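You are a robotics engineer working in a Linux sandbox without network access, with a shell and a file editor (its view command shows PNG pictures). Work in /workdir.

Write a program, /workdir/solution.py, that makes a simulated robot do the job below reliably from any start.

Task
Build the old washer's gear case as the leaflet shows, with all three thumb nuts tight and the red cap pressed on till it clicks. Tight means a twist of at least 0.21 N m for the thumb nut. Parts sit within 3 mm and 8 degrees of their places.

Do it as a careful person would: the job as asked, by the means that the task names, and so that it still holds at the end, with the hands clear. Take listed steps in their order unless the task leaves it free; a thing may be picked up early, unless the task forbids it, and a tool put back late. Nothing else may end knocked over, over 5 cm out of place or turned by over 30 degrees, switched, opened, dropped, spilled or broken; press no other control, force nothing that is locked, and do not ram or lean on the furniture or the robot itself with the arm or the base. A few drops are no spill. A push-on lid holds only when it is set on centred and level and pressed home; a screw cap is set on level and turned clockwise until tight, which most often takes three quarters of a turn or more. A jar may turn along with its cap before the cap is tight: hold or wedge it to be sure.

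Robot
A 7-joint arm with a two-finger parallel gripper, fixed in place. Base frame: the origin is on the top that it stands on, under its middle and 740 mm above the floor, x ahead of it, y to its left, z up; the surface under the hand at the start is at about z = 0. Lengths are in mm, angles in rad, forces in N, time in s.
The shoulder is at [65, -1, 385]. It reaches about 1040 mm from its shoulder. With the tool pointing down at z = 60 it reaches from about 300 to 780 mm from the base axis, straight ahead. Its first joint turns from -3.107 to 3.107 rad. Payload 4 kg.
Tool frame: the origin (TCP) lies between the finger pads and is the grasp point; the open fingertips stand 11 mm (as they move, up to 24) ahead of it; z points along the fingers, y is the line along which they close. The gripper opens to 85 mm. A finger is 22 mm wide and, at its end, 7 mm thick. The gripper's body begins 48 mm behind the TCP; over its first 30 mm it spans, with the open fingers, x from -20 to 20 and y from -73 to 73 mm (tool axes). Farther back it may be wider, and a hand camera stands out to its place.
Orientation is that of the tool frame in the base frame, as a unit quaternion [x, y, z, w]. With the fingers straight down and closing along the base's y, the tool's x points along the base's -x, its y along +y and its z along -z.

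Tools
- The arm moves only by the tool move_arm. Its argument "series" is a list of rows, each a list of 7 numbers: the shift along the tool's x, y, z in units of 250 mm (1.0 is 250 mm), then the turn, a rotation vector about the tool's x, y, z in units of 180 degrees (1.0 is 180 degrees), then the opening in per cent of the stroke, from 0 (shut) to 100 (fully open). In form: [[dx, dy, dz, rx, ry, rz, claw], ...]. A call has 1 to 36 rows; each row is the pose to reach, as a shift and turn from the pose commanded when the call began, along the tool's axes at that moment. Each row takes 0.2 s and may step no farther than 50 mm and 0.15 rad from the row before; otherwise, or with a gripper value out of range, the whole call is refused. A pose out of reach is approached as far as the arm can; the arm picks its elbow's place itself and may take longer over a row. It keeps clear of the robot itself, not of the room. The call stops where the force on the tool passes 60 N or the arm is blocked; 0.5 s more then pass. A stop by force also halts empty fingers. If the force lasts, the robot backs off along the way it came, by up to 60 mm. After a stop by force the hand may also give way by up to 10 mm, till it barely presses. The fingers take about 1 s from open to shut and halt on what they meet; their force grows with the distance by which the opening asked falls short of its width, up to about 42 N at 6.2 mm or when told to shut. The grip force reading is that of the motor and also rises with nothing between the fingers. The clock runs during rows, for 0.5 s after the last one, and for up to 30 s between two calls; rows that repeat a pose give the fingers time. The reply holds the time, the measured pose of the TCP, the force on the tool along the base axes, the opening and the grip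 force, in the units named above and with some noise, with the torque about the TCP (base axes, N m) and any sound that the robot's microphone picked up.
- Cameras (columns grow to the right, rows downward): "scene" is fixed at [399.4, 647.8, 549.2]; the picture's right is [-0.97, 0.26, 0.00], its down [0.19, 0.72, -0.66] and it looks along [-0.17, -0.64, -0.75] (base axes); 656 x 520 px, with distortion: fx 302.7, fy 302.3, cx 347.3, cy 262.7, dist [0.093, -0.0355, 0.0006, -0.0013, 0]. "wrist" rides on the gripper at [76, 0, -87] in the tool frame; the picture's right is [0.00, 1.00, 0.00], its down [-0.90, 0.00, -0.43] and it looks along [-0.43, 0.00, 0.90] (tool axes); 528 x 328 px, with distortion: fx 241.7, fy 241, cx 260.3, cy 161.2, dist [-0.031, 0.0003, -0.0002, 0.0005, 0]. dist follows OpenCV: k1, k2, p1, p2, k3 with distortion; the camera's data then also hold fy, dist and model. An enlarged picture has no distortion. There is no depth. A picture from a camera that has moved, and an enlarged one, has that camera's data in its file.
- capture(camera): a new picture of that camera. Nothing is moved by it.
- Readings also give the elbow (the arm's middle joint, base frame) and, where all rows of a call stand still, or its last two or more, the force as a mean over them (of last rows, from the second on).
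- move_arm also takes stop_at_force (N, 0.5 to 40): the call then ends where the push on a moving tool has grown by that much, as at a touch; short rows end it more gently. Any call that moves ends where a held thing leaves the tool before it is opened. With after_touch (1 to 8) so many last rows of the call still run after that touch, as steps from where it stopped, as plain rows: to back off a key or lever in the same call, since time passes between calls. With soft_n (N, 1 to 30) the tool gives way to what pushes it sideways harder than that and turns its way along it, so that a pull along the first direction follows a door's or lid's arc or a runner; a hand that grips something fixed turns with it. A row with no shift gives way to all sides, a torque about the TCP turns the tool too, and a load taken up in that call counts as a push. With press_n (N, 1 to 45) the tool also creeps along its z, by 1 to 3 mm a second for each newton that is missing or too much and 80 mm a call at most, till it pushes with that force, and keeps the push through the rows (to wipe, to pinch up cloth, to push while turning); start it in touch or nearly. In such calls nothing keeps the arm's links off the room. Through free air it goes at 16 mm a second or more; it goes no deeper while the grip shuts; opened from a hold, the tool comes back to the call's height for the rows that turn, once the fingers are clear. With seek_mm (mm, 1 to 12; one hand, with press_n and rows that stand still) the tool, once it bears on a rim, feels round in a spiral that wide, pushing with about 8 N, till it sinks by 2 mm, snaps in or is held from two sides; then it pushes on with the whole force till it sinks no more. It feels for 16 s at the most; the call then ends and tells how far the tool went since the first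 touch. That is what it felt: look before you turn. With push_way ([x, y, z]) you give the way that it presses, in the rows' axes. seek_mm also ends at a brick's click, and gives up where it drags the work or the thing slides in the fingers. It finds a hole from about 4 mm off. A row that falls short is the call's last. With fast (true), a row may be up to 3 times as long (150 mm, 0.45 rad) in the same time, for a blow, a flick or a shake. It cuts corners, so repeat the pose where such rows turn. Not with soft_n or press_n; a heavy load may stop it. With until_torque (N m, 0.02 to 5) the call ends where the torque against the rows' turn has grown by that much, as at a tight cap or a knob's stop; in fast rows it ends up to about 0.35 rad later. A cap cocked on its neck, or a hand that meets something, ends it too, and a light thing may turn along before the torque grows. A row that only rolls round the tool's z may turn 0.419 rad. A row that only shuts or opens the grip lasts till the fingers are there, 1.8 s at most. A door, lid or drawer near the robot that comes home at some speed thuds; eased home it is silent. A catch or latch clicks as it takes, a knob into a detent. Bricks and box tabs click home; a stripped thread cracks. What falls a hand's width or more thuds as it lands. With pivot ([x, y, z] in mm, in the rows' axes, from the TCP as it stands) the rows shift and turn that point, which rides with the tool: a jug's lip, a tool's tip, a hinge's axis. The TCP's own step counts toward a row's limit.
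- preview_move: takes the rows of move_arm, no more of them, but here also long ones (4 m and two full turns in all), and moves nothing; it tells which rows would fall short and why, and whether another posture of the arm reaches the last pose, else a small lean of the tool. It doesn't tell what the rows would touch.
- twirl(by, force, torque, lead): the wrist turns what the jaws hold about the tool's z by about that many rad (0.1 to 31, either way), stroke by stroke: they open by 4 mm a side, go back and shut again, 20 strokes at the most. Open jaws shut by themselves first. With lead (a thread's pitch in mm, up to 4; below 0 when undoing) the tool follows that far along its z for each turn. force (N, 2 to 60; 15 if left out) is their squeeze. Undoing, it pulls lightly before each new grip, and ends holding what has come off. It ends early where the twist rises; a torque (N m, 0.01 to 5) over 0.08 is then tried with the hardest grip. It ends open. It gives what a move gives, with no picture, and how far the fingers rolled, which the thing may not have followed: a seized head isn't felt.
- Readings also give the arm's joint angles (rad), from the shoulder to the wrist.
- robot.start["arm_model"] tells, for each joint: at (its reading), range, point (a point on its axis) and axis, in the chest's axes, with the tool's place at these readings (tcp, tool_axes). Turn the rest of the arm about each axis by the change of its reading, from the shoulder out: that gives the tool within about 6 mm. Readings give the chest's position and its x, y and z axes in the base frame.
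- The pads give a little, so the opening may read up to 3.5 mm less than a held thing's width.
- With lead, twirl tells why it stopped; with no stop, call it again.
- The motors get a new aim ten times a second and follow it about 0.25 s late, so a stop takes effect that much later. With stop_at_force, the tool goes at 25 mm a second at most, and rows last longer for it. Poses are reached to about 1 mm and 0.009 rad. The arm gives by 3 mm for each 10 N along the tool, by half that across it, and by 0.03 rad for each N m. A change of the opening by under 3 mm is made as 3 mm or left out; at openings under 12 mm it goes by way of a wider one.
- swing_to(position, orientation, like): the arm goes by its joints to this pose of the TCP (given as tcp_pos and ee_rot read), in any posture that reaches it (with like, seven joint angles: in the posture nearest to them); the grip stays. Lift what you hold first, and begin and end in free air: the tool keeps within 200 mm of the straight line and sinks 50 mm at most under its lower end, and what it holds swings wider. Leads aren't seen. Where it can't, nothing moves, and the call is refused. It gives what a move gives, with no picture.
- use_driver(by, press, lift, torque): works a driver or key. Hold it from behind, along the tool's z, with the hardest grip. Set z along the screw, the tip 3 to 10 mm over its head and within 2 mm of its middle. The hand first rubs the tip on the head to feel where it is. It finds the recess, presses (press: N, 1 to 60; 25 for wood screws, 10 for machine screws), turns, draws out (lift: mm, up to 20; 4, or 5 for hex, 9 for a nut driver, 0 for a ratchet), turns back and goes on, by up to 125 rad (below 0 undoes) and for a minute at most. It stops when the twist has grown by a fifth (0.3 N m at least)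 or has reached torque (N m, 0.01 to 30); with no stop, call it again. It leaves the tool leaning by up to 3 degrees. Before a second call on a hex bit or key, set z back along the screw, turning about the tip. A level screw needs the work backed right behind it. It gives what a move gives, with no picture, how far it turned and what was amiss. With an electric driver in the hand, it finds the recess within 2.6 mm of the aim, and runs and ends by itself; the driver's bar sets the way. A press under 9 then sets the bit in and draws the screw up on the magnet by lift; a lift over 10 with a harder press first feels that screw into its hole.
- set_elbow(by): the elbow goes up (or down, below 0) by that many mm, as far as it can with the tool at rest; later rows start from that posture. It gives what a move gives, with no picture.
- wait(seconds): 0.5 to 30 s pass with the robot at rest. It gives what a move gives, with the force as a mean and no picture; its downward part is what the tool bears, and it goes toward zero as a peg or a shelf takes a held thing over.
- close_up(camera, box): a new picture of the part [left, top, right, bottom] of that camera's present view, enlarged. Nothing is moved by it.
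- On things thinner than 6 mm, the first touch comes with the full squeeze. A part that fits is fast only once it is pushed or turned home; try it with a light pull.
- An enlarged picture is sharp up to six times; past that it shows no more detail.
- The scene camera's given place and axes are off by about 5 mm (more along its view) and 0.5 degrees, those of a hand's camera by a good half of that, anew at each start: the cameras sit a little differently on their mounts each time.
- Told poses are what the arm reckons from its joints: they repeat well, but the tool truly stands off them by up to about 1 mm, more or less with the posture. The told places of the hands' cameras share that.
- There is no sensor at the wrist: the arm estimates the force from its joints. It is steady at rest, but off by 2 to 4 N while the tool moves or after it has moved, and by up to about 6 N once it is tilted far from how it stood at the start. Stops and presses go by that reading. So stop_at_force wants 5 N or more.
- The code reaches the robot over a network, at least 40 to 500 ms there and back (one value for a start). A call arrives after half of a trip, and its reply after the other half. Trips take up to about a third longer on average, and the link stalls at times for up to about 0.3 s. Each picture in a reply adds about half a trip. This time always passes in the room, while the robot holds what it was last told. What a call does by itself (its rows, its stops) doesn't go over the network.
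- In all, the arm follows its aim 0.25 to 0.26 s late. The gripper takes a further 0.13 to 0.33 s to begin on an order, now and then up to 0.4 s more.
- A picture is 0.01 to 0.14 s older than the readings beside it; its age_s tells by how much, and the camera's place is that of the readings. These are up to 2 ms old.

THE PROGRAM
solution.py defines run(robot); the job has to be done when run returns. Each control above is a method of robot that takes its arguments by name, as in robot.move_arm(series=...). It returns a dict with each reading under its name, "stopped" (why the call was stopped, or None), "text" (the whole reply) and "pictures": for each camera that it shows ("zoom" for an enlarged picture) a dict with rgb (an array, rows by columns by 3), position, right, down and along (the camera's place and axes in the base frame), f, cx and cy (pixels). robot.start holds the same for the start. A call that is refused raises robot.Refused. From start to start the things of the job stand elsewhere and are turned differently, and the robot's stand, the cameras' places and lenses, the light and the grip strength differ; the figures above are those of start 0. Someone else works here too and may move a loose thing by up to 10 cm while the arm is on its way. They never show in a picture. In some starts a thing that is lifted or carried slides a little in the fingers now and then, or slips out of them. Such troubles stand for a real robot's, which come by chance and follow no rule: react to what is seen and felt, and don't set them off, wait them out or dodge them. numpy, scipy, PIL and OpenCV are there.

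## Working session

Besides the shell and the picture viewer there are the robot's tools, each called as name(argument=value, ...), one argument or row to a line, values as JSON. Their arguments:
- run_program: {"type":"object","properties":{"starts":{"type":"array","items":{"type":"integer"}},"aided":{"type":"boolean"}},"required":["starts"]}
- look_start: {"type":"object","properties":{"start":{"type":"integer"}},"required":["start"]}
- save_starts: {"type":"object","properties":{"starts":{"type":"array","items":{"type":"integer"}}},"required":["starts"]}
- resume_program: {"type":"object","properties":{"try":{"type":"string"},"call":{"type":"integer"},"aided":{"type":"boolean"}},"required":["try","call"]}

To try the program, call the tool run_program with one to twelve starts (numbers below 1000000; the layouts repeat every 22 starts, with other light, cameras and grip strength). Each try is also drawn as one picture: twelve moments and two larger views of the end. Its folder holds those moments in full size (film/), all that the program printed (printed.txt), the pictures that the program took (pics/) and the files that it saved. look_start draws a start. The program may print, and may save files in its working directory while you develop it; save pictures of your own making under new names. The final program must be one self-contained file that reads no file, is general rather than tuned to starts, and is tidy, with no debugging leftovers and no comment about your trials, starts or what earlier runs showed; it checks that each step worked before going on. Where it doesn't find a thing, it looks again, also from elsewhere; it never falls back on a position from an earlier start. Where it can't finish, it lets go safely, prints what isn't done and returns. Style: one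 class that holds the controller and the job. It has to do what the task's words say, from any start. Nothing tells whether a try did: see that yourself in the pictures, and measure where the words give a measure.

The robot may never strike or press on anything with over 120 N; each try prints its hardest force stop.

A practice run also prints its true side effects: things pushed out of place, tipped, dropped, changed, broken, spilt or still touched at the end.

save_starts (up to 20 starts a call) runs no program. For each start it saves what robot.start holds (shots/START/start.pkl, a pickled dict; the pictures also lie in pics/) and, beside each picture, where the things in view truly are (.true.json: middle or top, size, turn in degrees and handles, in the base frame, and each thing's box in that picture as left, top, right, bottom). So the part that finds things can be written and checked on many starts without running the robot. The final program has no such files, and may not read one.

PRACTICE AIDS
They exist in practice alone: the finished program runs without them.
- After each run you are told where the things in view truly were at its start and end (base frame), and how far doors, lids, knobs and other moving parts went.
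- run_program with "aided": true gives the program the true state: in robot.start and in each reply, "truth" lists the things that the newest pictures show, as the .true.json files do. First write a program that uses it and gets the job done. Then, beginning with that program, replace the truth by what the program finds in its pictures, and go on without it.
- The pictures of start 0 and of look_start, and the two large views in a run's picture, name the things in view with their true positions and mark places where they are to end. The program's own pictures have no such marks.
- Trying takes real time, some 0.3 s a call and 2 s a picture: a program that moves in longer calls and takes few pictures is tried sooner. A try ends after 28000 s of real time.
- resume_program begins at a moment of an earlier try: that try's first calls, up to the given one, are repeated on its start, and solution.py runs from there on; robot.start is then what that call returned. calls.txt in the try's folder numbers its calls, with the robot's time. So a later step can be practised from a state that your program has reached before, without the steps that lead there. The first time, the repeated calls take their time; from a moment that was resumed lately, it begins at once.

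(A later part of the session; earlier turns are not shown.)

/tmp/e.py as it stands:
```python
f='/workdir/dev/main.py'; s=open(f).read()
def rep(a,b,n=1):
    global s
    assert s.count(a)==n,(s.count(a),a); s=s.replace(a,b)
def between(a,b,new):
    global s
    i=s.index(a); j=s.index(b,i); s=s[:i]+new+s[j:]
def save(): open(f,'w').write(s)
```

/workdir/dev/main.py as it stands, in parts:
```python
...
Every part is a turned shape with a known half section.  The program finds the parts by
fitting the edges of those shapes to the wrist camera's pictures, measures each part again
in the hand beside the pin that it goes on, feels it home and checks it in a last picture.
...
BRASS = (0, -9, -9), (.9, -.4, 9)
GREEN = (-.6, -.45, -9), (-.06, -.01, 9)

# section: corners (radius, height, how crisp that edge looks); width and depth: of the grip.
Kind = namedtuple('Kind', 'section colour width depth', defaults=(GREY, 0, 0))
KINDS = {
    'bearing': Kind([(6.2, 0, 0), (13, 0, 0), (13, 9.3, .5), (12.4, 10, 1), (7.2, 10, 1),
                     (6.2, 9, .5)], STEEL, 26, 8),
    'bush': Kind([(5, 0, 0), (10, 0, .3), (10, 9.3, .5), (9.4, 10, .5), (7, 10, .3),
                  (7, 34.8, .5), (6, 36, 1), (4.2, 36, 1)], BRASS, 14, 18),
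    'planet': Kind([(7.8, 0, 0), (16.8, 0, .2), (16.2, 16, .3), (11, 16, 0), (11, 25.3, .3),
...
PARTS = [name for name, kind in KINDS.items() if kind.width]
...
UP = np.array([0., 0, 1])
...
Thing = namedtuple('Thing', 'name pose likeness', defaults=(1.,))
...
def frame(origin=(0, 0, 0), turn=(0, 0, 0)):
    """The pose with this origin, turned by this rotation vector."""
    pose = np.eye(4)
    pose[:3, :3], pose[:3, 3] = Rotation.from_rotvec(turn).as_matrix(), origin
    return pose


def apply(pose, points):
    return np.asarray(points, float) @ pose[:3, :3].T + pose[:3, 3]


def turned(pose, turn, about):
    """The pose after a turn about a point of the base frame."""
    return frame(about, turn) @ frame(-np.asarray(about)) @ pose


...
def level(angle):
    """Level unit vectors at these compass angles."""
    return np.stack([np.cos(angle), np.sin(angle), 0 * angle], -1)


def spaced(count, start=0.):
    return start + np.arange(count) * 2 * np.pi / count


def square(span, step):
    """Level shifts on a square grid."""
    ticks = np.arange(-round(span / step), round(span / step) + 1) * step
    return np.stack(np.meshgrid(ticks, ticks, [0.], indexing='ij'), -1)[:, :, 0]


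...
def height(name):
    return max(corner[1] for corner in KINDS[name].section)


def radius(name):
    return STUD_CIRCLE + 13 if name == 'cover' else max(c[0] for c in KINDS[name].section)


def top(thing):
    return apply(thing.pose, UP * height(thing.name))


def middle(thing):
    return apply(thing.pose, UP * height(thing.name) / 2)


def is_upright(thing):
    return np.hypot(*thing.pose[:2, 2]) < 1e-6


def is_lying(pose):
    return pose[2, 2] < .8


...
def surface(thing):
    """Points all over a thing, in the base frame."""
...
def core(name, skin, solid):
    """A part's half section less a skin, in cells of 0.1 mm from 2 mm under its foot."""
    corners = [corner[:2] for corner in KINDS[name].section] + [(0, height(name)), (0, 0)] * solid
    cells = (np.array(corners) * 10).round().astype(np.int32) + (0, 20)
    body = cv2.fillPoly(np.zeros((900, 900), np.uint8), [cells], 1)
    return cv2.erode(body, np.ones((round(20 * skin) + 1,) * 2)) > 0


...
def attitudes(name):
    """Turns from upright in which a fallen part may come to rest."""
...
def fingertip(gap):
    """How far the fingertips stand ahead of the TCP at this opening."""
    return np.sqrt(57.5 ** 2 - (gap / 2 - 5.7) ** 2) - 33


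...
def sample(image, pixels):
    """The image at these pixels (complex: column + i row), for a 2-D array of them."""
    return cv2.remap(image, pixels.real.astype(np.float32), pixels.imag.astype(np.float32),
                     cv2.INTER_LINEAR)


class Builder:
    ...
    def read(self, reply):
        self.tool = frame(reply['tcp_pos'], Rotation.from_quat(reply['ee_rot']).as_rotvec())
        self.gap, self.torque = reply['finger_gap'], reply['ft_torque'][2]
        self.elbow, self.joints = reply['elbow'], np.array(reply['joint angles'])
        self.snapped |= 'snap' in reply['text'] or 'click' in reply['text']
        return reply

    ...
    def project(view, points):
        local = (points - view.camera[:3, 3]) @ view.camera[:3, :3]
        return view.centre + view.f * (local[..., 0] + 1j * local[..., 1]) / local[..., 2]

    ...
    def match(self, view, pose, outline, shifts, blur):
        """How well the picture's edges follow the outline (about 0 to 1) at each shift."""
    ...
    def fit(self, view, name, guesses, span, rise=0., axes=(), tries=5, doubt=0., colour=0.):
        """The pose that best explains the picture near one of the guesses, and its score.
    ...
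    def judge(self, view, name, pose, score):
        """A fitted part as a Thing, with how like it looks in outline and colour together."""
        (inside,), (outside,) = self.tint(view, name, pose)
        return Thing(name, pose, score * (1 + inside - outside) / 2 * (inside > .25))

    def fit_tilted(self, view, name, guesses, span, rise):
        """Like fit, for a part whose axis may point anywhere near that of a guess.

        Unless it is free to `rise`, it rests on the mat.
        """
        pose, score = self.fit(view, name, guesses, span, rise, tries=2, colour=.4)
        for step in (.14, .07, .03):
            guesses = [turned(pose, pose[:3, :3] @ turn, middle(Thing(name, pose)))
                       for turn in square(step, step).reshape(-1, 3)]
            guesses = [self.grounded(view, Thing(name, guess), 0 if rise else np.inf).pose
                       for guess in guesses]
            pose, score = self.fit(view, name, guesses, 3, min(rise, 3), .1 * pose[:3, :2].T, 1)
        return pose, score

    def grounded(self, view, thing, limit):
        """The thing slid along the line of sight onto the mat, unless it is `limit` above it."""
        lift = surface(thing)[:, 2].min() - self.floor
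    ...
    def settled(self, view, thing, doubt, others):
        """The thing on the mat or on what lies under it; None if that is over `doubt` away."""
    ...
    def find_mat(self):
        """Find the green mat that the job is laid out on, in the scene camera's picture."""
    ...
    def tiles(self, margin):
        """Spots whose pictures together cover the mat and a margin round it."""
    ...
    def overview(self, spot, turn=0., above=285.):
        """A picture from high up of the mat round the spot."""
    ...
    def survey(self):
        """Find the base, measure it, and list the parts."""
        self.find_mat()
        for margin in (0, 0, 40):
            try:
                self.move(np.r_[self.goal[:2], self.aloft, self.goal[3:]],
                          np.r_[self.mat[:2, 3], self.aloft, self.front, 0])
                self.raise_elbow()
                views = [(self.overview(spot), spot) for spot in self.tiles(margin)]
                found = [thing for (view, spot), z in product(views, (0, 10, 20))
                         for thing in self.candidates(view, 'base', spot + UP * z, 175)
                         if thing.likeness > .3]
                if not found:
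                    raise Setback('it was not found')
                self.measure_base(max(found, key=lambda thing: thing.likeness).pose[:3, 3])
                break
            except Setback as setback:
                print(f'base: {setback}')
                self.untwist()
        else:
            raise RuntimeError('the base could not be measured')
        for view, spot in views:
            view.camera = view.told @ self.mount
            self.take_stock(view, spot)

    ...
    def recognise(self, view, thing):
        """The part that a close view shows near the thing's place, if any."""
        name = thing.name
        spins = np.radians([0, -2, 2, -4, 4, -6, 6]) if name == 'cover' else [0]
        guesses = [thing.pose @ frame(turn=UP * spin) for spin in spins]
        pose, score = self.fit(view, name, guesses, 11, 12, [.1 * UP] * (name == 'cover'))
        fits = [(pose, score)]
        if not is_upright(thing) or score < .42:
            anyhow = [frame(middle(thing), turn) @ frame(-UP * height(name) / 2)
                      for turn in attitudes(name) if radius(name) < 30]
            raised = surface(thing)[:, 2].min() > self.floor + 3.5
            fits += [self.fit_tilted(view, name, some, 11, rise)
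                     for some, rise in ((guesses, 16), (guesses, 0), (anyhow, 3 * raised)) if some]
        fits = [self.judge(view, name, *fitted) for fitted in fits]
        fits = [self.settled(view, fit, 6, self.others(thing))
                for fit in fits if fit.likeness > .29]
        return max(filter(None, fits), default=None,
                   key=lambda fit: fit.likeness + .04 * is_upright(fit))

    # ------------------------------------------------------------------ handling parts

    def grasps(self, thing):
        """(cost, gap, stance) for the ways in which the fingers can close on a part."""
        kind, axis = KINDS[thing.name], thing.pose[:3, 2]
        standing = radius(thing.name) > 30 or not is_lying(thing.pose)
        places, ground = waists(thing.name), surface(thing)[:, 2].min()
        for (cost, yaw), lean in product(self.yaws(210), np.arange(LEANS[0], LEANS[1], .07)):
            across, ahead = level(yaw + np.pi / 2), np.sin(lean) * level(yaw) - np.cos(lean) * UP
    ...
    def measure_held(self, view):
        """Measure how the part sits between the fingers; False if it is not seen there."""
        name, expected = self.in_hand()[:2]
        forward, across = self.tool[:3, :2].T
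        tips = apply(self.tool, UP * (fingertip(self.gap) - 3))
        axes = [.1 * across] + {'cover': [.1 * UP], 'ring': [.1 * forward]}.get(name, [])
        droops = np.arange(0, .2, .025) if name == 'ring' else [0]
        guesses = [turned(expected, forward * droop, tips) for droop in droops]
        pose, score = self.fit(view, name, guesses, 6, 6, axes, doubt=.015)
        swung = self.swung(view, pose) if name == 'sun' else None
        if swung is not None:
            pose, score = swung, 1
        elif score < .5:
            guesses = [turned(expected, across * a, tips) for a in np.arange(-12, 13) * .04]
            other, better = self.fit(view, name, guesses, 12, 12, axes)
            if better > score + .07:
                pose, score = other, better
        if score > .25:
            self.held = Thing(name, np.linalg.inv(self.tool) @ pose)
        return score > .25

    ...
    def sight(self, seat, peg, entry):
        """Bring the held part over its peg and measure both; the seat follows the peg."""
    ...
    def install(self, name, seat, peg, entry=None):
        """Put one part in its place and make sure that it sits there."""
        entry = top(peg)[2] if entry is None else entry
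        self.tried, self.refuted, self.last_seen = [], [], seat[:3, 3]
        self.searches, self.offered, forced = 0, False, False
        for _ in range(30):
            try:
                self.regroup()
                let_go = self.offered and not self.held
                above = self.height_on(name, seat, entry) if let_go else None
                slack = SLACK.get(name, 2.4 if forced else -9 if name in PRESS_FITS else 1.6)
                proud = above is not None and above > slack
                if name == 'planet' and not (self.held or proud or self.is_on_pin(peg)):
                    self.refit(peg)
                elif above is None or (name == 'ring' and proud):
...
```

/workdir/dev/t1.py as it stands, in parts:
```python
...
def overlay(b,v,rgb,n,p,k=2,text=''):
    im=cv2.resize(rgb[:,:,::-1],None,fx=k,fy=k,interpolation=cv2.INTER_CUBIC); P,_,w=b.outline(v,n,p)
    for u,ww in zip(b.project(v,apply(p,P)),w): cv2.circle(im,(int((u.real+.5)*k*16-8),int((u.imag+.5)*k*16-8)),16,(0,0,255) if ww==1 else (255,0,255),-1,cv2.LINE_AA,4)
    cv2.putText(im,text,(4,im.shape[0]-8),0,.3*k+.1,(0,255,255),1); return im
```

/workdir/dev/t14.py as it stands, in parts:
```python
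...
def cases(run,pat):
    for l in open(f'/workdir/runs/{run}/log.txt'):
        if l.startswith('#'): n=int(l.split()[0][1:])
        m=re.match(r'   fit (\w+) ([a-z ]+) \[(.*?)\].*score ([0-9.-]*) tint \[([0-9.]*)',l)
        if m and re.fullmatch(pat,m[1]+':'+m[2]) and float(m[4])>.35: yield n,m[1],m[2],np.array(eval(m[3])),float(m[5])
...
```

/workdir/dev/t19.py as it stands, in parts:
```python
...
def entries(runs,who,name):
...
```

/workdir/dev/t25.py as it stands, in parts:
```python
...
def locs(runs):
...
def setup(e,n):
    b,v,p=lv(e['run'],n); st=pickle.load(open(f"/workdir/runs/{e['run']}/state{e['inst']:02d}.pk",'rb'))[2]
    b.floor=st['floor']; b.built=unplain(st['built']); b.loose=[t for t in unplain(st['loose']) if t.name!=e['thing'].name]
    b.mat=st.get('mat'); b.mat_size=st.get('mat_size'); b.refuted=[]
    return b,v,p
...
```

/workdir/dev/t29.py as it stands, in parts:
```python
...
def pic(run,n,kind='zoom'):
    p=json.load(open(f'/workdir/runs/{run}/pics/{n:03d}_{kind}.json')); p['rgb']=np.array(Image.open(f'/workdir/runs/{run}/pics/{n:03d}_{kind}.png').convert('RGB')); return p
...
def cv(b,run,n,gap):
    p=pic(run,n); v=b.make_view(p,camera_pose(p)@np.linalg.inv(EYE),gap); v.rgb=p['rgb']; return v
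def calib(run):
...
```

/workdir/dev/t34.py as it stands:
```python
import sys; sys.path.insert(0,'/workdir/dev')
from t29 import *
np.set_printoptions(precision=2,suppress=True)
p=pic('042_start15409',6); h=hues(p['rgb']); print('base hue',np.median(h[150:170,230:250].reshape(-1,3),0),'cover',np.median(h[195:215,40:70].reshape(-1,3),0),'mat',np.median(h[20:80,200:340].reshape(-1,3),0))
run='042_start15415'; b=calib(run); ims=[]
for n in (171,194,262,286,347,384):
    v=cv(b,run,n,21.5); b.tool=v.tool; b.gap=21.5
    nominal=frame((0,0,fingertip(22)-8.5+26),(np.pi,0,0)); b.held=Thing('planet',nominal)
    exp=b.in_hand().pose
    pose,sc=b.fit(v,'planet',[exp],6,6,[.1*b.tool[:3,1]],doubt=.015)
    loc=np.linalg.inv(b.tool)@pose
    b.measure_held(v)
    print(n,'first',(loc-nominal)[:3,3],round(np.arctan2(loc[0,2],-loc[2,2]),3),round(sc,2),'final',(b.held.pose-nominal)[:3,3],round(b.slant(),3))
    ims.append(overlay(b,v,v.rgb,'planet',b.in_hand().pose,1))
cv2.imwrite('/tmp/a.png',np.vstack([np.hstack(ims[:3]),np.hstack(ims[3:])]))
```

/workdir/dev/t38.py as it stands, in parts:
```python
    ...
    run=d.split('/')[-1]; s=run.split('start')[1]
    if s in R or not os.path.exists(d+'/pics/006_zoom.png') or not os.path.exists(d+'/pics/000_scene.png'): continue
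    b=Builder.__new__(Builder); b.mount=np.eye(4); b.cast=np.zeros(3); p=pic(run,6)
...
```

View /tmp/a.png

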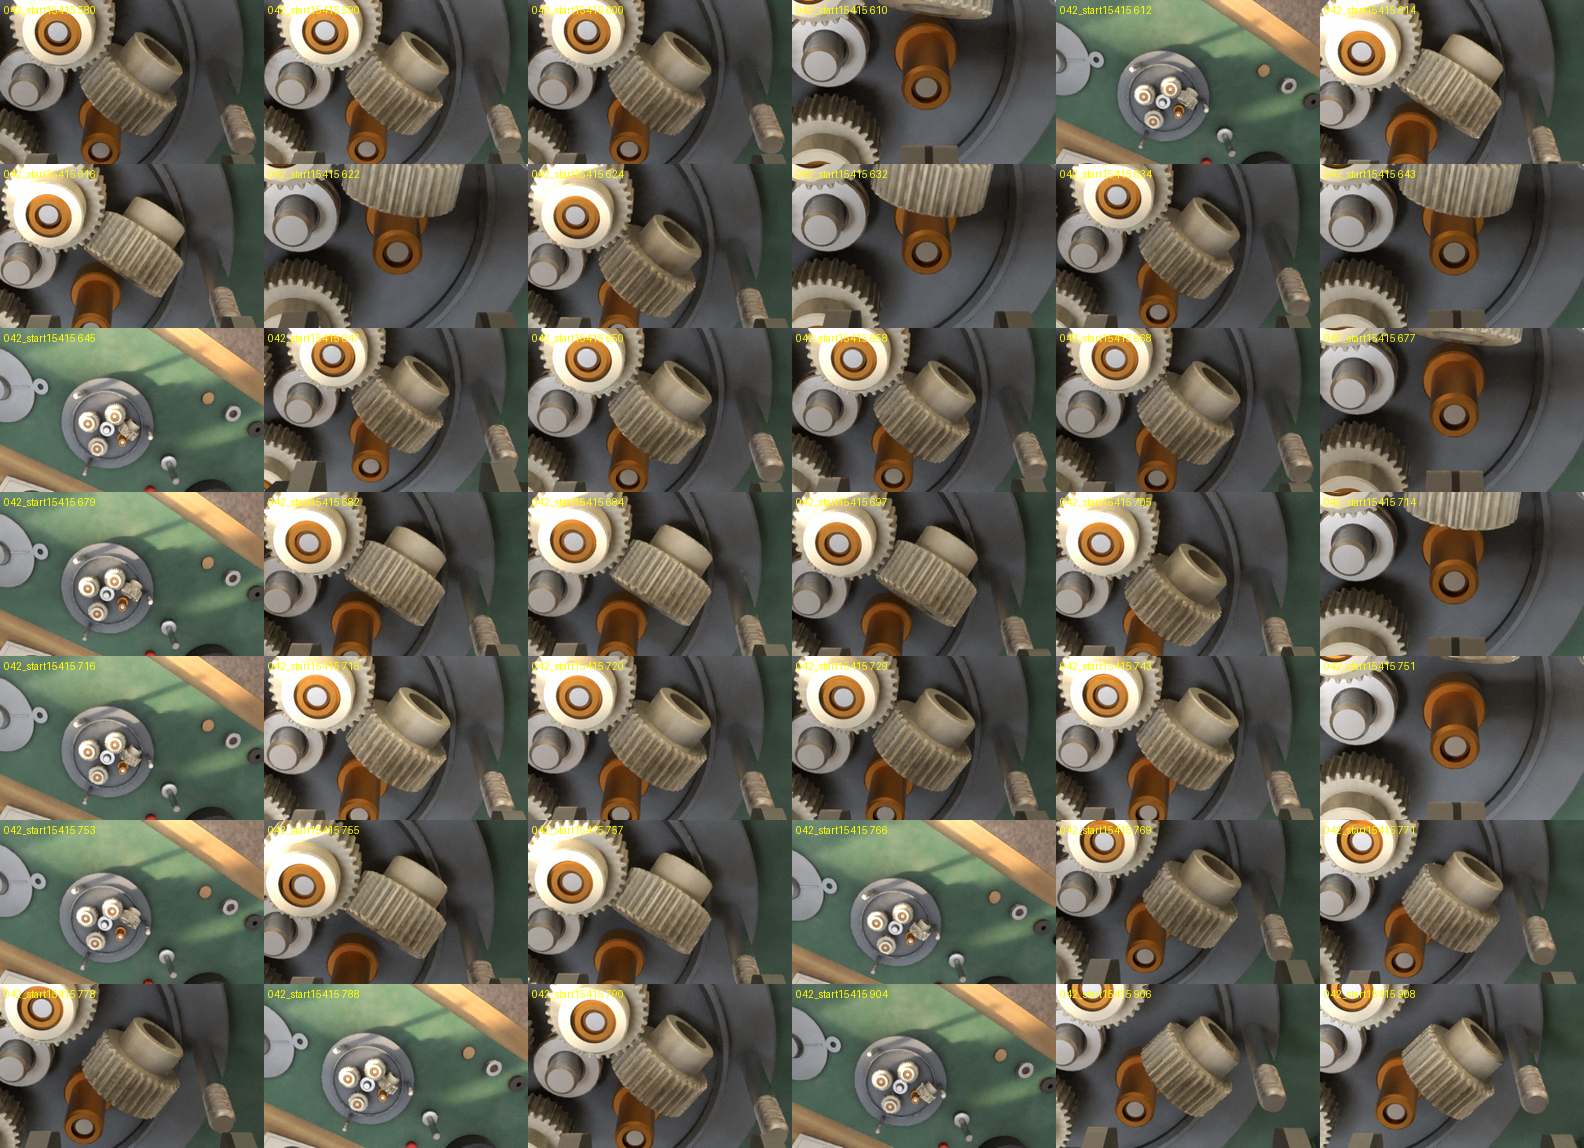

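```bash
cd /workdir && cat > dev/t39.py <<'EOF'
import sys; sys.path.insert(0,'/workdir/dev')
from t29 import *
np.set_printoptions(precision=2,suppress=True,linewidth=200)
runs=['019','020','021','022','023','024','025','027','028','029','033','037']
for name in PARTS:
    Z=[(round(pos[2]-8,1),sc,run[:3]+'_'+run[9:],n) for run,n,pos,ax,sc,d in entries(runs,'recognise',name) if not ax.any() and sc>.42]
    print(name,len(Z),[(float(z),*r) for z,*r in sorted(Z)[:7]])
def rel(v,exp,pose):
    loc=np.linalg.inv(v.tool)@pose; return (v.tool[:3,:3].T@(pose-exp)[:3,3])[[0,2]],round(np.arctan2(loc[0,2],-loc[2,2]),3)
def test(b,v,exp):
    tips=apply(v.tool,UP*(fingertip(v.gap)-3)); ac=v.tool[:3,1]
    for a in (-.12,-.06,0,.06,.12):
        g=turned(exp,ac*a,tips); pose,sc=b.fit(v,'planet',[g],6,6,[.1*ac],doubt=.015); print('   ',a,*rel(v,exp,pose),round(sc,2))
    pose,sc=b.fit(v,'planet',[turned(exp,ac*a,tips) for a in (0,-.12,-.08,-.04,.04,.08,.12)],6,6,[.1*ac],doubt=.015); print('    all',*rel(v,exp,pose),round(sc,2))
    pose,sc=b.fit(v,'planet',[turned(exp,ac*a,tips) for a in np.arange(-12,13)*.04],12,12,[.1*ac]); print('    wide',*rel(v,exp,pose),round(sc,2))
run='042_start15415'; b=calib(run)
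for n in (171,194,286,384):
    v=cv(b,run,n,21.5); print(n); test(b,v,v.tool@frame((0,0,fingertip(22)-8.5+26),(np.pi,0,0)))
for r,n in [('029_start6608',528),('033_start11018',239),('037_start13204',173)]:
    b,v,p=lv(r,n); print(r,n,rel(v,v.tool@p['held'][1],v.tool@p['held'][1])); test(b,v,v.tool@p['held'][1])
EOF
time python dev/t39.py
```

```text
bearing 163 [(-1.0, 0.81, '029_6606', 231), (-0.3, 0.81, '033_11009', 35), (-0.2, 0.8, '033_11008', 52), (-0.2, 0.8, '033_11012', 328), (-0.2, 0.81, '033_11017', 35), (-0.1, 0.77, '033_11009', 408), (-0.1, 0.8, '033_11006', 335)]
bush 398 [(-2.2, 0.83, '027_8812', 51), (-2.2, 0.84, '027_8812', 89), (-2.0, 0.82, '027_8812', 106), (-2.0, 0.83, '028_8822', 82), (-1.9, 0.82, '028_8822', 124), (-1.9, 0.84, '027_8812', 72), (-1.9, 0.86, '020_15', 112)]
planet 391 [(-2.8, 0.51, '029_6608', 1130), (-2.4, 0.58, '025_6609', 170), (-1.9, 0.54, '028_8816', 213), (-1.4, 0.55, '027_8812', 178), (-1.3, 0.54, '027_8812', 160), (-1.0, 0.51, '020_4', 196), (-1.0, 0.51, '027_8812', 123)]
sun 77 [(-3.5, 0.46, '020_15', 216), (-3.5, 0.46, '027_8812', 197), (-3.1, 0.49, '023_4412', 227), (-2.9, 0.47, '020_1', 280), (-2.8, 0.46, '020_4', 214), (-2.6, 0.5, '020_1', 334), (-2.5, 0.43, '027_8810', 392)]
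ring 58 [(-1.2, 0.71, '020_15', 288), (-0.8, 0.54, '029_6603', 297), (-0.8, 0.65, '033_11018', 363), (-0.8, 0.72, '025_6609', 288), (-0.7, 0.65, '025_6606', 314), (-0.7, 0.68, '020_14', 322), (-0.7, 0.68, '023_4412', 310)]
cover 55 [(-1.0, 0.67, '029_6603', 314), (-1.0, 0.74, '028_8822', 382), (-1.0, 0.76, '020_15', 305), (-0.9, 0.77, '020_14', 348), (-0.8, 0.69, '023_2209', 319), (-0.8, 0.76, '025_6606', 331), (-0.8, 0.78, '023_4424', 322)]
nut 195 [(-5.6, 0.54, '029_6606', 341), (-5.4, 0.48, '028_6604', 948), (-4.9, 0.57, '033_11017', 447), (-1.7, 0.56, '020_4', 325), (-1.5, 0.57, '020_4', 394), (-1.5, 0.62, '020_15', 322), (-1.4, 0.56, '020_4', 428)]
seal 43 [(0.0, 0.79, '025_6604', 696), (5.7, 0.74, '028_6601', 795), (6.1, 0.73, '025_6606', 749), (6.1, 0.76, '020_14', 773), (6.1, 0.78, '025_6608', 752), (6.2, 0.73, '023_2222', 722), (6.2, 0.78, '028_8817', 789)]
pulley 46 [(-0.6, 0.82, '025_6606', 788), (-0.5, 0.81, '028_8822', 837), (-0.5, 0.82, '020_15', 750), (-0.5, 0.82, '025_6608', 782), (-0.4, 0.79, '029_6609', 870), (-0.4, 0.81, '023_4406', 803), (-0.4, 0.84, '020_14', 804)]
cap 56 [(-14.2, 0.43, '029_6614', 858), (-11.0, 0.43, '029_6614', 863), (-8.8, 0.45, '020_0', 261), (-2.8, 0.62, '020_0', 262), (-1.2, 0.78, '025_6606', 805), (-1.2, 0.83, '020_14', 821), (-1.1, 0.81, '020_15', 767)]
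171
    -0.12 [-3.9   0.64] 0.108 0.33
    -0.06 [-3.4   1.59] 0.043 0.45
    0 [ 0.13 -0.97] -0.017 0.53
    0.06 [ 2.22 -2.73] -0.05 0.53
    0.12 [ 3.56 -3.93] -0.069 0.5
    all [ 0.13 -0.97] -0.017 0.53
    wide [-8.17  5.59] 0.112 0.36
194
    -0.12 [-4.27  5.11] 0.077 0.35
    -0.06 [-2.73  5.27] -0.0 0.46
    0 [-1.76  4.71] -0.023 0.49
    0.06 [1.98 1.28] -0.075 0.54
    0.12 [ 4.32 -0.92] -0.108 0.52
    all [1.98 1.27] -0.075 0.54
    wide [1.97 1.29] -0.075 0.54
286
    -0.12 [-4.45  5.37] 0.074 0.36
    -0.06 [-3.36  5.07] 0.034 0.39
    0 [-2.12  4.88] -0.02 0.52
    0.06 [2.36 0.63] -0.08 0.58
    0.12 [ 4.7  -1.56] -0.112 0.55
    all [-0.59  3.51] -0.043 0.55
    wide [ 4.69 -1.55] -0.112 0.55
384
    -0.12 [-4.47  5.25] 0.074 0.42
    -0.06 [-2.8   4.86] 0.004 0.56
    0 [-2.22  4.43] -0.008 0.58
    0.06 [2.03 0.7 ] -0.07 0.59
    0.12 [2.3  0.46] -0.074 0.58
    all [-0.72  3.19] -0.032 0.59
    wide [2.05 0.67] -0.07 0.58
029_start6608 528 (array([0., 0.]), np.float64(-0.003))
    -0.12 [-5.33  4.65] 0.087 0.41
    -0.06 [-3.57  4.53] 0.01 0.58
    0 [-1.95  3.71] -0.026 0.69
    0.06 [0.51 1.49] -0.06 0.73
    0.12 [1.63 0.53] -0.077 0.71
    all [-1.95  3.71] -0.026 0.69
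    wide [-1.97  3.72] -0.026 0.69
033_start11018 239 (array([0., 0.]), np.float64(-0.02))
    -0.12 [-4.28  4.77] 0.067 0.4
    -0.06 [-2.52  4.44] -0.008 0.55
    0 [-0.57  2.74] -0.035 0.59
    0.06 [1.13 1.24] -0.059 0.59
    0.12 [ 3.03 -0.52] -0.085 0.53
    all [-0.57  2.74] -0.035 0.59
    wide [1.16 1.22] -0.06 0.58
037_start13204 173 (array([0., 0.]), np.float64(0.036))
    -0.12 [-5.88  5.3 ] 0.152 0.3
    -0.06 [-3.63  4.95] 0.065 0.41
    0 [-2.43  4.07] 0.043 0.42
    0.06 [1.53 0.7 ] -0.012 0.41
    0.12 [-0.24  3.47] -0.045 0.35
    all [-2.43  4.07] 0.043 0.42
    wide [-3.76  5.01] 0.068 0.4
real	0m8.202s
user	0m8.519s
sys	0m0.191s
```

```bash
cd /workdir && python - <<'EOF'
exec(open('/tmp/e.py').read())
# cast from the mat
rep("""GREEN = (-.6, -.45, -9), (-.06, -.01, 9)
""","""GREEN = (-.6, -.45, -9), (-.06, -.01, 9)
MAT_HUE = -.19, -.17         # in a picture that has no colour cast
""")
rep("""                views = [(self.overview(spot), spot) for spot in self.tiles(margin)]
""","""                views = [(self.overview(spot), spot) for spot in self.tiles(margin)]
                greens = [sample(view.hues, self.project(view, spot + square(70, 5)))
                          for view, spot in views]
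                self.cast[:2] = np.median(greens, axis=(0, 1, 2))[:2] - MAT_HUE
""")
# no false tilt
rep("""        Unless it is free to `rise`, it rests on the mat.
""","""        Unless it is free to `rise`, it rests on the mat.  A small part's slight tilt is not seen
        for sure, and counts as none.
""")
rep("""            pose, score = self.fit(view, name, guesses, 3, min(rise, 3), .1 * pose[:3, :2].T, 1)
        return pose, score
""","""            pose, score = self.fit(view, name, guesses, 3, min(rise, 3), .1 * pose[:3, :2].T, 1)
        if radius(name) < 30 and pose[2, 2] > np.cos(.11):
            pose = frame(top(Thing(name, pose)) - UP * height(name))
        return pose, score
""")
# upside down
rep("""        fits = [(pose, score)]
        if not is_upright(thing) or score < .42:
""","""        fits = [(pose, score)]
        if not is_upright(thing) or score < .42 or is_sunk(pose):
""")
rep("""        spins = np.radians([0, -2, 2, -4, 4, -6, 6]) if name == 'cover' else [0]
""","""
        def is_sunk(pose):
            \"\"\"A nut that lies upside down looks like an upright one that has sunk into the mat.\"\"\"
            return name == 'nut' and pose[2, 3] < self.floor - 3

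        spins = np.radians([0, -2, 2, -4, 4, -6, 6]) if name == 'cover' else [0]
""")
rep("""        pose, score = self.fit(view, name, guesses, 6, 6, axes, doubt=.015)
""","""        pose, score = self.fit(view, name, guesses, 6, 6, axes, doubt=.015)

        def strayed(pose):
            return np.linalg.norm((apply(pose @ np.linalg.inv(expected), tips) - tips)[:2])

        if strayed(pose) > 1.3:
            # A slight swing in the fingers looks much like a shift along the line of sight.
            fits = [self.fit(view, name, [turned(guess, across * a, tips) for guess in guesses],
                             6, 6, axes, doubt=.015) for a in (-.06, .06)]
            pose, score = max(fits + [(pose, score)], key=lambda fit: fit[1] - strayed(fit[0]) / 30)
""")
rep("        for _ in range(30):\n","        for _ in range(60):\n")
save()
EOF
cat > dev/t40.py <<'EOF'
import sys; sys.path.insert(0,'/workdir/dev')
from t29 import *
np.set_printoptions(precision=2,suppress=True,linewidth=200)
ims=[]
for r,n,xy in [('029_start6606',341,(429,445)),('028_start6604',948,None),('033_start11017',447,(462,382)),('033_start11017',434,(635,472)),('020_start4',325,None)]:
    b,v,p=lv(r,n); b.floor=7.5; b.built=[]; b.loose=[]; b.mat=frame((350,360,0),UP*np.pi/2); b.mat_size=np.array([300,760.]); b.refuted=[]
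    if xy is None: xy=[(pos-d)[:2] for rr,nn,pos,ax,sc,d in entries([r[:3]],'recognise','nut') if (rr,nn)==(r,n)][0]
    t=Thing('nut',frame((*xy,7.5))); print(r,n,xy)
    def show(tag,pose,sc): j=b.judge(v,'nut',pose,sc); print('   ',tag,middle(j),pose[:3,2],round(surface(j)[:,2].min()-7.5,1),round(sc,2),round(j.likeness,2))
    show('up',*b.fit(v,'nut',[t.pose],11,12))
    anyhow=[frame(middle(t),turn)@frame(-UP*8) for turn in attitudes('nut')]
    for some,rise in (([t.pose],16),([t.pose],0),(anyhow,0)): show(f't{rise}',*b.fit_tilted(v,'nut',some,11,rise))
    f=b.fit(v,'nut',[anyhow[-1]],11,3); show('flip',*f)
    ims.append(cv2.resize(overlay(b,v,(255*(p['rgb']/255.)**.6).astype(np.uint8),'nut',f[0],1),(528,328)))
ims.append(ims[0]*0); cv2.imwrite('/tmp/a.png',np.vstack([np.hstack(ims[:3]),np.hstack(ims[3:])]))
EOF
python dev/t40.py
```

```text
029_start6606 341 (429, 445)
    up [428.49 444.94  10.39] [0. 0. 1.] -5.1 0.54 0.49
    t16 [428.48 445.04  10.63] [0. 0. 1.] -4.9 0.53 0.49
    t0 [429.7  445.03  17.59] [-0.16  0.21  0.96] 0.0 0.4 0.36
    t0 [428.06 447.21  16.1 ] [0. 0. 1.] 0.6 0.43 0.38
    flip [428.85 444.33  12.88] [ 0. -0. -1.] -2.6 0.42 0.38
028_start6604 948 [675.98 461.36]
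    up [676.38 460.76  10.62] [0. 0. 1.] -4.9 0.48 0.45
    t16 [676.44 460.8   10.87] [0. 0. 1.] -4.6 0.48 0.44
    t0 [677.63 463.32  16.88] [-0.05 -0.16  0.98] -0.0 0.37 0.33
    t0 [676.56 461.04  15.94] [ 0.01 -0.03 -1.  ] 0.0 0.47 0.44
    flip [674.47 458.72   7.64] [ 0. -0. -1.] -7.9 0.46 0.44
033_start11017 447 (462, 382)
    up [463.95 381.42  11.06] [0. 0. 1.] -4.4 0.57 0.52
    t16 [463.94 381.52  11.34] [0. 0. 1.] -4.2 0.56 0.52
    t0 [464.13 383.37  16.09] [0. 0. 1.] 0.6 0.45 0.4
    t0 [465.08 384.03  17.49] [-0.18 -0.19  0.97] -0.1 0.39 0.36
    flip [463.88 381.65  15.  ] [ 0. -0. -1.] -0.5 0.41 0.38
033_start11017 434 (635, 472)
    up [635.33 472.74  16.84] [0. 0. 1.] 1.3 0.68 0.62
    t16 [635.39 472.86  17.19] [0. 0. 1.] 1.7 0.68 0.63
    t0 [635.08 472.38  15.66] [0. 0. 1.] 0.2 0.64 0.59
    t0 [635.08 472.38  15.66] [0. 0. 1.] 0.2 0.64 0.59
    flip [633.84 469.95  14.02] [ 0. -0. -1.] -1.5 0.27 0.26
020_start4 325 [643.77 313.41]
    up [642.97 313.1   14.31] [0. 0. 1.] -1.2 0.56 0.43
    t16 [642.76 314.03  16.05] [0. 0. 1.] 0.6 0.56 0.43
    t0 [642.76 314.02  16.04] [0. 0. 1.] 0.5 0.56 0.43
    t0 [642.76 314.02  16.04] [0. 0. 1.] 0.5 0.56 0.43
    flip [642.7  310.05  13.14] [ 0. -0. -1.] -2.4 0.23 0.18
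```

View /tmp/a.png

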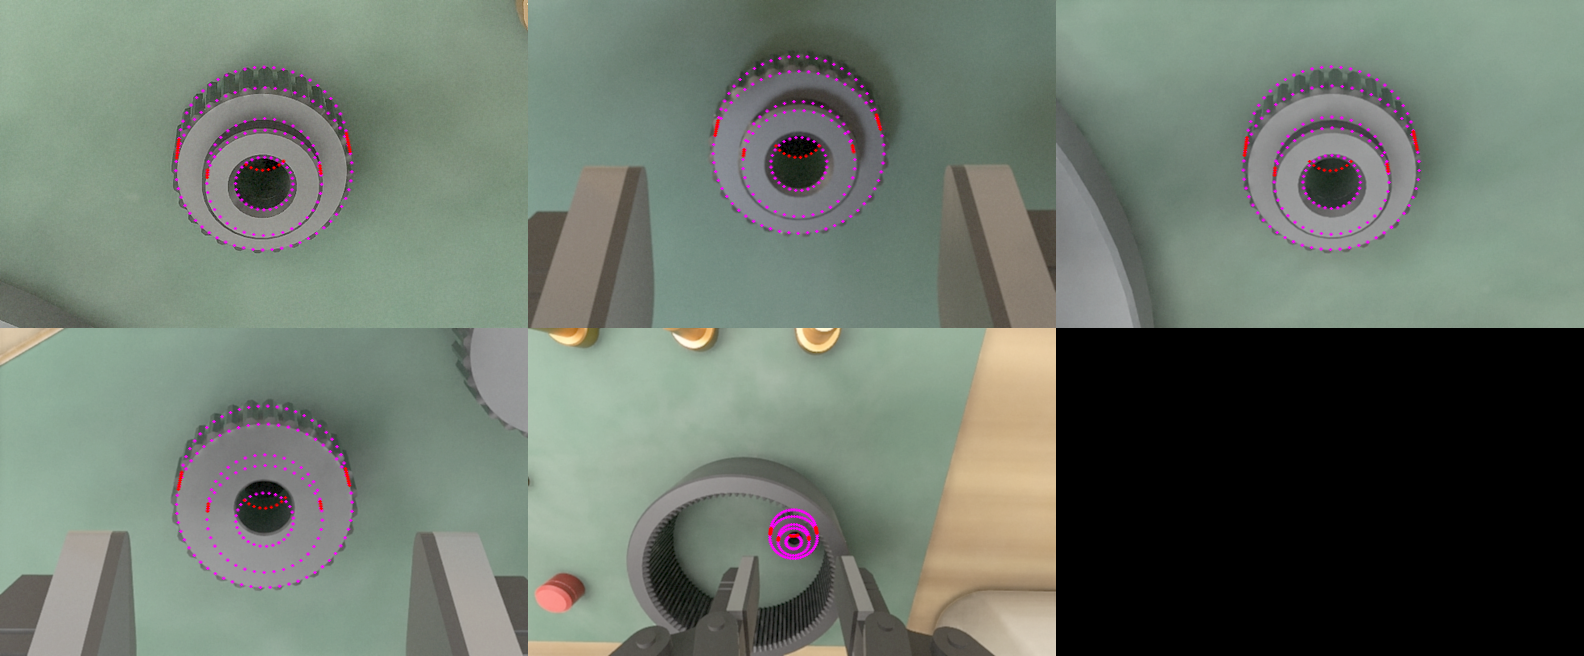

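```bash
cd /workdir && python - <<'EOF'
exec(open('/tmp/e.py').read())
rep(""" or is_sunk(pose):""",":")
rep("""
        def is_sunk(pose):
            \"\"\"A nut that lies upside down looks like an upright one that has sunk into the mat.\"\"\"
            return name == 'nut' and pose[2, 3] < self.floor - 3

""","")
rep("""        fits = [self.judge(view, name, *fitted) for fitted in fits]
        fits = [self.settled(""","""        if name == 'nut':
            fits = [(self.way_up(view, pose), score) for pose, score in fits]
        fits = [self.judge(view, name, *fitted) for fitted in fits]
        fits = [self.settled(""")
rep("""                   key=lambda fit: fit.likeness + .04 * is_upright(fit))
""","""                   key=lambda fit: fit.likeness + .04 * is_upright(fit))

    def way_up(self, view, pose):
        \"\"\"A nut's pose, turned over if its collar shows: its disc looks alike from both sides.\"\"\"
        (r, z, _), angles = KINDS['nut'].section[2], spaced(40)
        other = pose @ frame(UP * (height('nut') + z), (np.pi, 0, 0))
        collar = r * level(angles), level(angles + np.pi / 2), np.ones(40)
        shows = self.match(view, other, collar, square(1.5, .25).reshape(-1, 3), 1).max() > .35
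        return other if shows and not is_lying(pose) else pose
""")
save()
EOF
cat > dev/t41.py <<'EOF'
import sys; sys.path.insert(0,'/workdir/dev')
from t29 import *
np.set_printoptions(precision=2,suppress=True,linewidth=200)
runs=['019','020','021','022','023','024','025','027','028','029','033','037']
R=[]; a=spaced(40)
for run,n,pos,ax,sc,d in entries(runs,'recognise','nut'):
    if sc<.35: continue
    try: b,v,p=lv(run,n)
    except Exception: continue
    o=frame(pos)@frame(UP*21,(np.pi,0,0))
    R.append(([round(float(b.match(v,o,(r*level(a),level(a+np.pi/2),np.ones(40)),square(1.5,.25).reshape(-1,3),1).max()),2) for r in (9,8.8,8.6,9.2)],sc,round(float(pos[2]),1),run,n))
print(len(R))
for r in sorted(R)[::-1][:12]: print(r)
for r,n,xy in [('029_start6606',341,(429,445)),('028_start6604',948,(676,461)),('033_start11017',447,(462,382)),('033_start11017',434,(635,472))]:
    b,v,p=lv(r,n); b.floor=7.5; b.built=[]; b.loose=[]; b.mat=frame((350,360,0),UP*np.pi/2); b.mat_size=np.array([300,760.]); b.refuted=[]
    j=b.recognise(v,Thing('nut',frame((*xy,7.5)))); print(r,n,middle(j),j.pose[:3,2],j.likeness,end=' | ')
    j=b.recognise(v,j); print(middle(j),j.pose[:3,2],j.likeness)
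EOF
python dev/t41.py; python dev/t37.py | head -6;  python dev/t34.py | tail -6
```

```text
295
([0.83, 0.93, 0.6, 0.86], 0.57, 3.1, '033_start11017', 447)
([0.83, 0.92, 0.58, 0.81], 0.54, 2.4, '029_start6606', 341)
([0.76, 0.81, 0.53, 0.74], 0.48, 2.6, '028_start6604', 948)
([0.54, 0.35, 0.31, 0.54], 0.41, -3.6, '029_start6601', 649)
([0.48, 0.47, 0.44, 0.47], 0.64, -10.0, '020_start8', 407)
([0.43, 0.43, 0.41, 0.4], 0.65, -9.0, '020_start8', 344)
([0.39, 0.4, 0.39, 0.37], 0.53, -7.8, '020_start8', 367)
([0.38, 0.39, 0.39, 0.35], 0.73, -8.7, '020_start8', 315)
([0.37, 0.39, 0.39, 0.35], 0.67, -10.2, '020_start8', 292)
([0.37, 0.38, 0.39, 0.36], 0.69, -10.2, '020_start8', 377)
([0.37, 0.37, 0.36, 0.35], 0.73, -9.5, '020_start8', 322)
([0.35, 0.37, 0.39, 0.31], 0.67, -8.2, '020_start8', 253)
029_start6606 341 [428.49 444.98  15.5 ] [ 0. -0. -1.] 0.49026010012739807 | cast [-0.01  0.02  0.  ]
165 [-0.54  0.86  1.16] 0.49 rec (array([-0.52,  0.26,  0.  ]), array([0., 0., 1.]), np.float64(0.41))
188 [-0.45  0.43  1.09] 0.4 rec (array([-0.45, -0.21,  0.  ]), array([0., 0., 1.]), np.float64(0.38))
281 [-0.42  0.92  1.44] 0.38 rec (array([-0.43,  0.15,  0.  ]), array([0., 0., 1.]), np.float64(0.34))
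377 [-0.42  0.78  1.5 ] 0.38 rec (array([-0.45,  0.01,  0.  ]), array([0., 0., 1.]), np.float64(0.3))
378 [-0.82  0.45  0.85] 0.48 rec (array([-0.81,  0.03,  0.  ]), array([0., 0., 1.]), np.float64(0.35))
171 first [ 0.13 -0.21 -0.97] -0.017 0.53 final [ 0.13 -0.21 -0.97] -0.017
194 first [-1.76 -0.06  4.71] -0.023 0.49 final [ 1.98 -0.14  1.28] -0.075
262 first [ 0.63 -0.23 -0.27] -0.009 0.52 final [ 0.63 -0.23 -0.27] -0.009
286 first [-2.12 -0.19  4.88] -0.02 0.52 final [ 2.36 -0.18  0.63] -0.08
347 first [ 0.69 -0.23 -0.09] -0.01 0.56 final [ 0.69 -0.23 -0.09] -0.01
384 first [-2.22 -0.02  4.43] -0.008 0.58 final [ 2.03 -0.24  0.7 ] -0.07Traceback (most recent call last):
  File "/workdir/dev/t41.py", line 17, in <module>
    j=b.recognise(v,j); print(middle(j),j.pose[:3,2],j.likeness)
                              ~~~~~~^^^
  File "/workdir/dev/main.py", line 151, in middle
    return apply(thing.pose, UP * height(thing.name) / 2)
                 ^^^^^^^^^^
AttributeError: 'NoneType' object has no attribute 'pose'
```

```bash
cd /workdir && sed -i 's/square(1.5, .25).reshape(-1, 3), 1).max() > .35/square(1.5, .25).reshape(-1, 3), 1).max() > .6/' dev/main.py && cat > dev/t42.py <<'EOF'
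import sys; sys.path.insert(0,'/workdir/dev')
from t29 import *
import main
np.set_printoptions(precision=2,suppress=True,linewidth=200)
old=KINDS['nut']; tail=old.section[4:]
variants=[old.section,[(5.3,0,0),(8.9,0,0),(8.9,5,0),(13.4,5,0)]+tail,[(5.3,0,0),(8.9,0,0),(8.9,5,0),(13.4,5,0),(14.1,6,0)]+tail]
E=[e for e in locs(['019','020','025','027','028','029','033']) if e['thing'].name=='nut' and e['lying'] and e['old']!='None']
print(len(E)); cases=[]
for r,n,xy in [('029_start6606',341,(429,445)),('028_start6604',948,(676,461)),('033_start11017',447,(462,382))]:
    b,v,p=lv(r,n); b.floor=7.5; b.built=[]; b.loose=[]; b.refuted=[]
    cases.append((r,n,b,v,p,Thing('nut',frame((*xy,23.5),(np.pi,0,0)))))
for e in E[:21]:
    cases.append((e['run'],e['ns'][0],*setup(e,e['ns'][0]),e['thing']))
ims=[]
for r,n,b,v,p,t in cases:
    b.mat=frame((350,360,0),UP*np.pi/2); b.mat_size=np.array([300,760.]); o=[]
    for s in variants:
        KINDS['nut']=old._replace(section=s); main.core.cache_clear(); j=b.recognise(v,t)
        o.append('None' if not j else f'{middle(j)[2]:.0f} {j.pose[:3,2]} {j.likeness:.2f}')
        if s is variants[1]: im=cv2.resize(overlay(b,v,(255*(p['rgb']/255.)**.6).astype(np.uint8),'nut',(j or t).pose,1),(264,164)); cv2.putText(im,str(n),(2,14),0,.5,(0,255,255),1); ims.append(im)
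    print(r,n,' | '.join(o))
while len(ims)%6: ims.append(ims[0]*0)
cv2.imwrite('/tmp/a.png',np.vstack([np.hstack(ims[k:k+6]) for k in range(0,len(ims),6)]))
EOF
time python dev/t42.py
```

```text
44
029_start6606 341 None | 16 [ 0. -0. -1.] 0.60 | 16 [ 0. -0. -1.] 0.48
028_start6604 948 None | 16 [ 0. -0. -1.] 0.58 | 16 [ 0. -0. -1.] 0.48
033_start11017 447 None | 16 [ 0. -0. -1.] 0.62 | 16 [ 0. -0. -1.] 0.50
020_start8 252 21 [-0.2  -0.08  0.98] 0.32 | 21 [-0.19 -0.08  0.98] 0.32 | 21 [-0.2  -0.08  0.98] 0.32
020_start8 255 None | None | None
020_start8 262 None | None | None
020_start8 273 None | None | None
020_start8 276 None | None | None
020_start8 283 None | None | None
020_start8 291 21 [-0.15 -0.09  0.98] 0.29 | 21 [-0.15 -0.09  0.98] 0.30 | 21 [-0.15 -0.09  0.98] 0.30
020_start8 303 None | None | None
020_start8 306 None | None | None
020_start8 314 None | None | None
020_start8 333 None | None | None
020_start8 336 None | None | None
020_start8 343 19 [-0.2  -0.07  0.98] 0.30 | 21 [-0.2  -0.1   0.98] 0.29 | 19 [-0.2  -0.06  0.98] 0.29
020_start8 350 21 [-0.13 -0.1   0.99] 0.30 | 21 [-0.13 -0.11  0.99] 0.30 | 21 [-0.13 -0.1   0.99] 0.30
020_start8 366 None | None | None
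020_start8 369 None | None | None
020_start8 376 21 [-0.13 -0.1   0.99] 0.32 | 21 [-0.13 -0.1   0.99] 0.33 | 21 [-0.13 -0.1   0.99] 0.33
020_start8 383 None | 21 [-0.09 -0.11  0.99] 0.30 | 21 [-0.09 -0.11  0.99] 0.29
020_start8 406 21 [-0.14 -0.08  0.99] 0.29 | 21 [-0.13 -0.09  0.99] 0.29 | None
020_start8 409 None | None | None
020_start8 416 None | None | None
real	1m16.023s
user	1m16.221s
sys	0m0.452s
```

View /tmp/a.png

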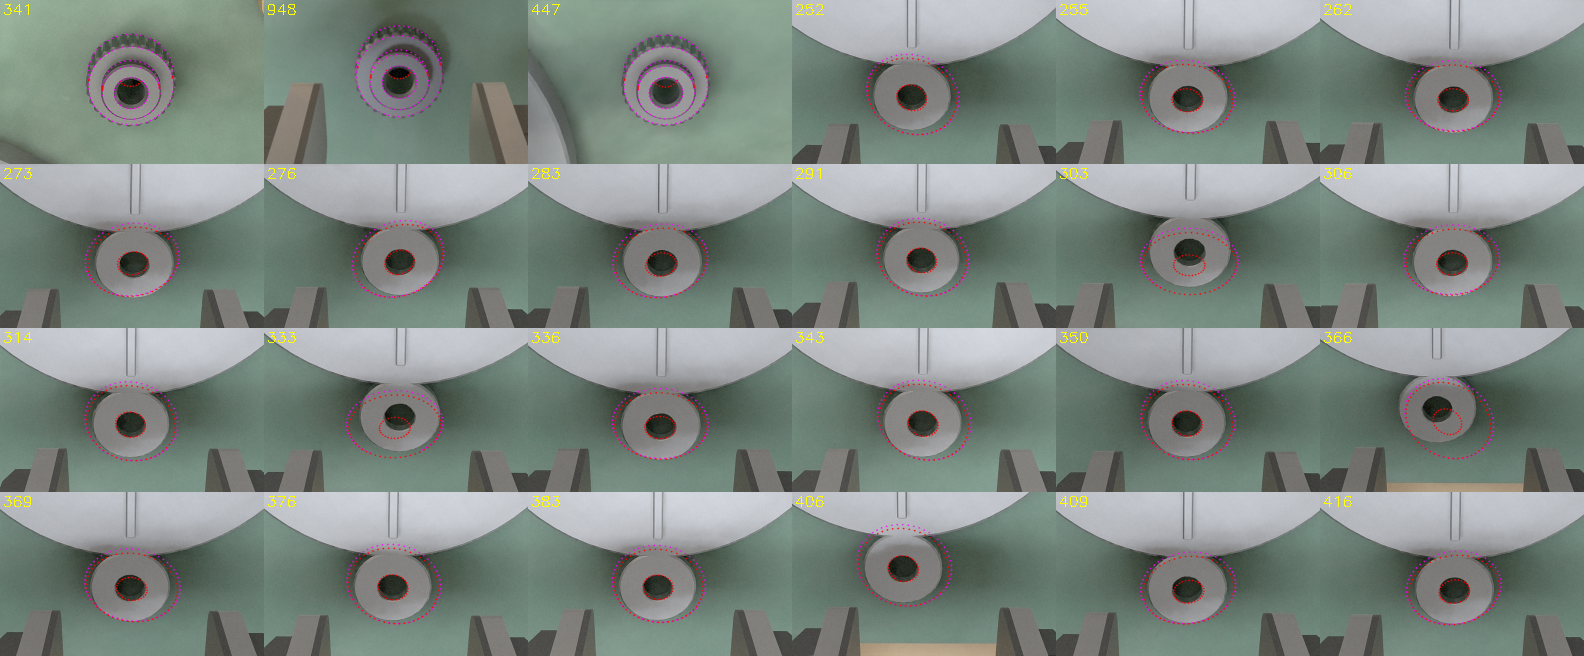

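```bash
cd /workdir && sed -i "s/for e in E\[:21\]:/for e in [e for e in E if e['run']!='020_start8']:/" dev/t42.py && (python dev/t42.py > /tmp/o1.txt &) ; cat > dev/t43.py <<'EOF'
import sys; sys.path.insert(0,'/workdir/dev')
from t29 import *
import main
np.set_printoptions(precision=2,suppress=True,linewidth=200)
P={}
for d in sorted(glob.glob('/workdir/runs/0[2-4]*_start*')):
    s=d.split('start')[1]
    if s not in P and os.path.exists(d+'/pics/000_scene.png') and len(glob.glob(d[:d.rindex('_')]+'_*'))>3: P[s]=pic(d.split('/')[-1],0,'scene')
print(len(P))
class Again(Exception): pass
def mv(*a): raise Again
def trial(p,gain):
    q=dict(p); q['rgb']=(p['rgb']*np.exp([gain[0],0,gain[1]])).clip(0,255).astype(np.uint8)
    b=Builder.__new__(Builder); b.robot=SimpleNamespace(start={'pictures':{'scene':q}}); b.goal=np.array([143.,411,331,0,0]); b.move=mv
    try: b.find_mat()
    except Again: return 'again'
    ok=np.linalg.norm(b.mat[:2,3]-(350,360))<45 and abs(b.front-np.pi/2)<.12 and abs(b.mat_size-(290,750)).max()<90
    return 'ok' if ok else 'bad'
from collections import Counter
for G in (((-.6,-.45,-9),(-.06,-.01,9)),((-.6,-.45,-9),(-.02,.05,9))):
    main.GREEN=G; print(G)
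    for gain in ((0,0),(.08,-.08),(-.08,.08),(.12,-.12),(-.12,.12),(.04,.04),(-.04,-.04)):
        print('  ',gain,dict(Counter(trial(p,gain) for p in P.values())))
EOF
time python dev/t43.py; sleep 20; cat /tmp/o1.txt
```

```text
68
((-0.6, -0.45, -9), (-0.06, -0.01, 9))
   (0, 0) {'ok': 68}
   (0.08, -0.08) {'ok': 68}
   (-0.08, 0.08) {'ok': 62, 'bad': 6}
   (0.12, -0.12) {'ok': 65, 'again': 3}
   (-0.12, 0.12) {'bad': 12, 'ok': 47, 'again': 9}
   (0.04, 0.04) {'ok': 68}
   (-0.04, -0.04) {'ok': 64, 'bad': 4}
((-0.6, -0.45, -9), (-0.02, 0.05, 9))
   (0, 0) {'ok': 68}
   (0.08, -0.08) {'ok': 68}
   (-0.08, 0.08) {'ok': 59, 'bad': 9}
   (0.12, -0.12) {'ok': 68}
   (-0.12, 0.12) {'ok': 54, 'bad': 14}
   (0.04, 0.04) {'ok': 67, 'bad': 1}
   (-0.04, -0.04) {'ok': 57, 'bad': 11}
real	0m38.250s
user	0m36.049s
sys	0m1.935s
```

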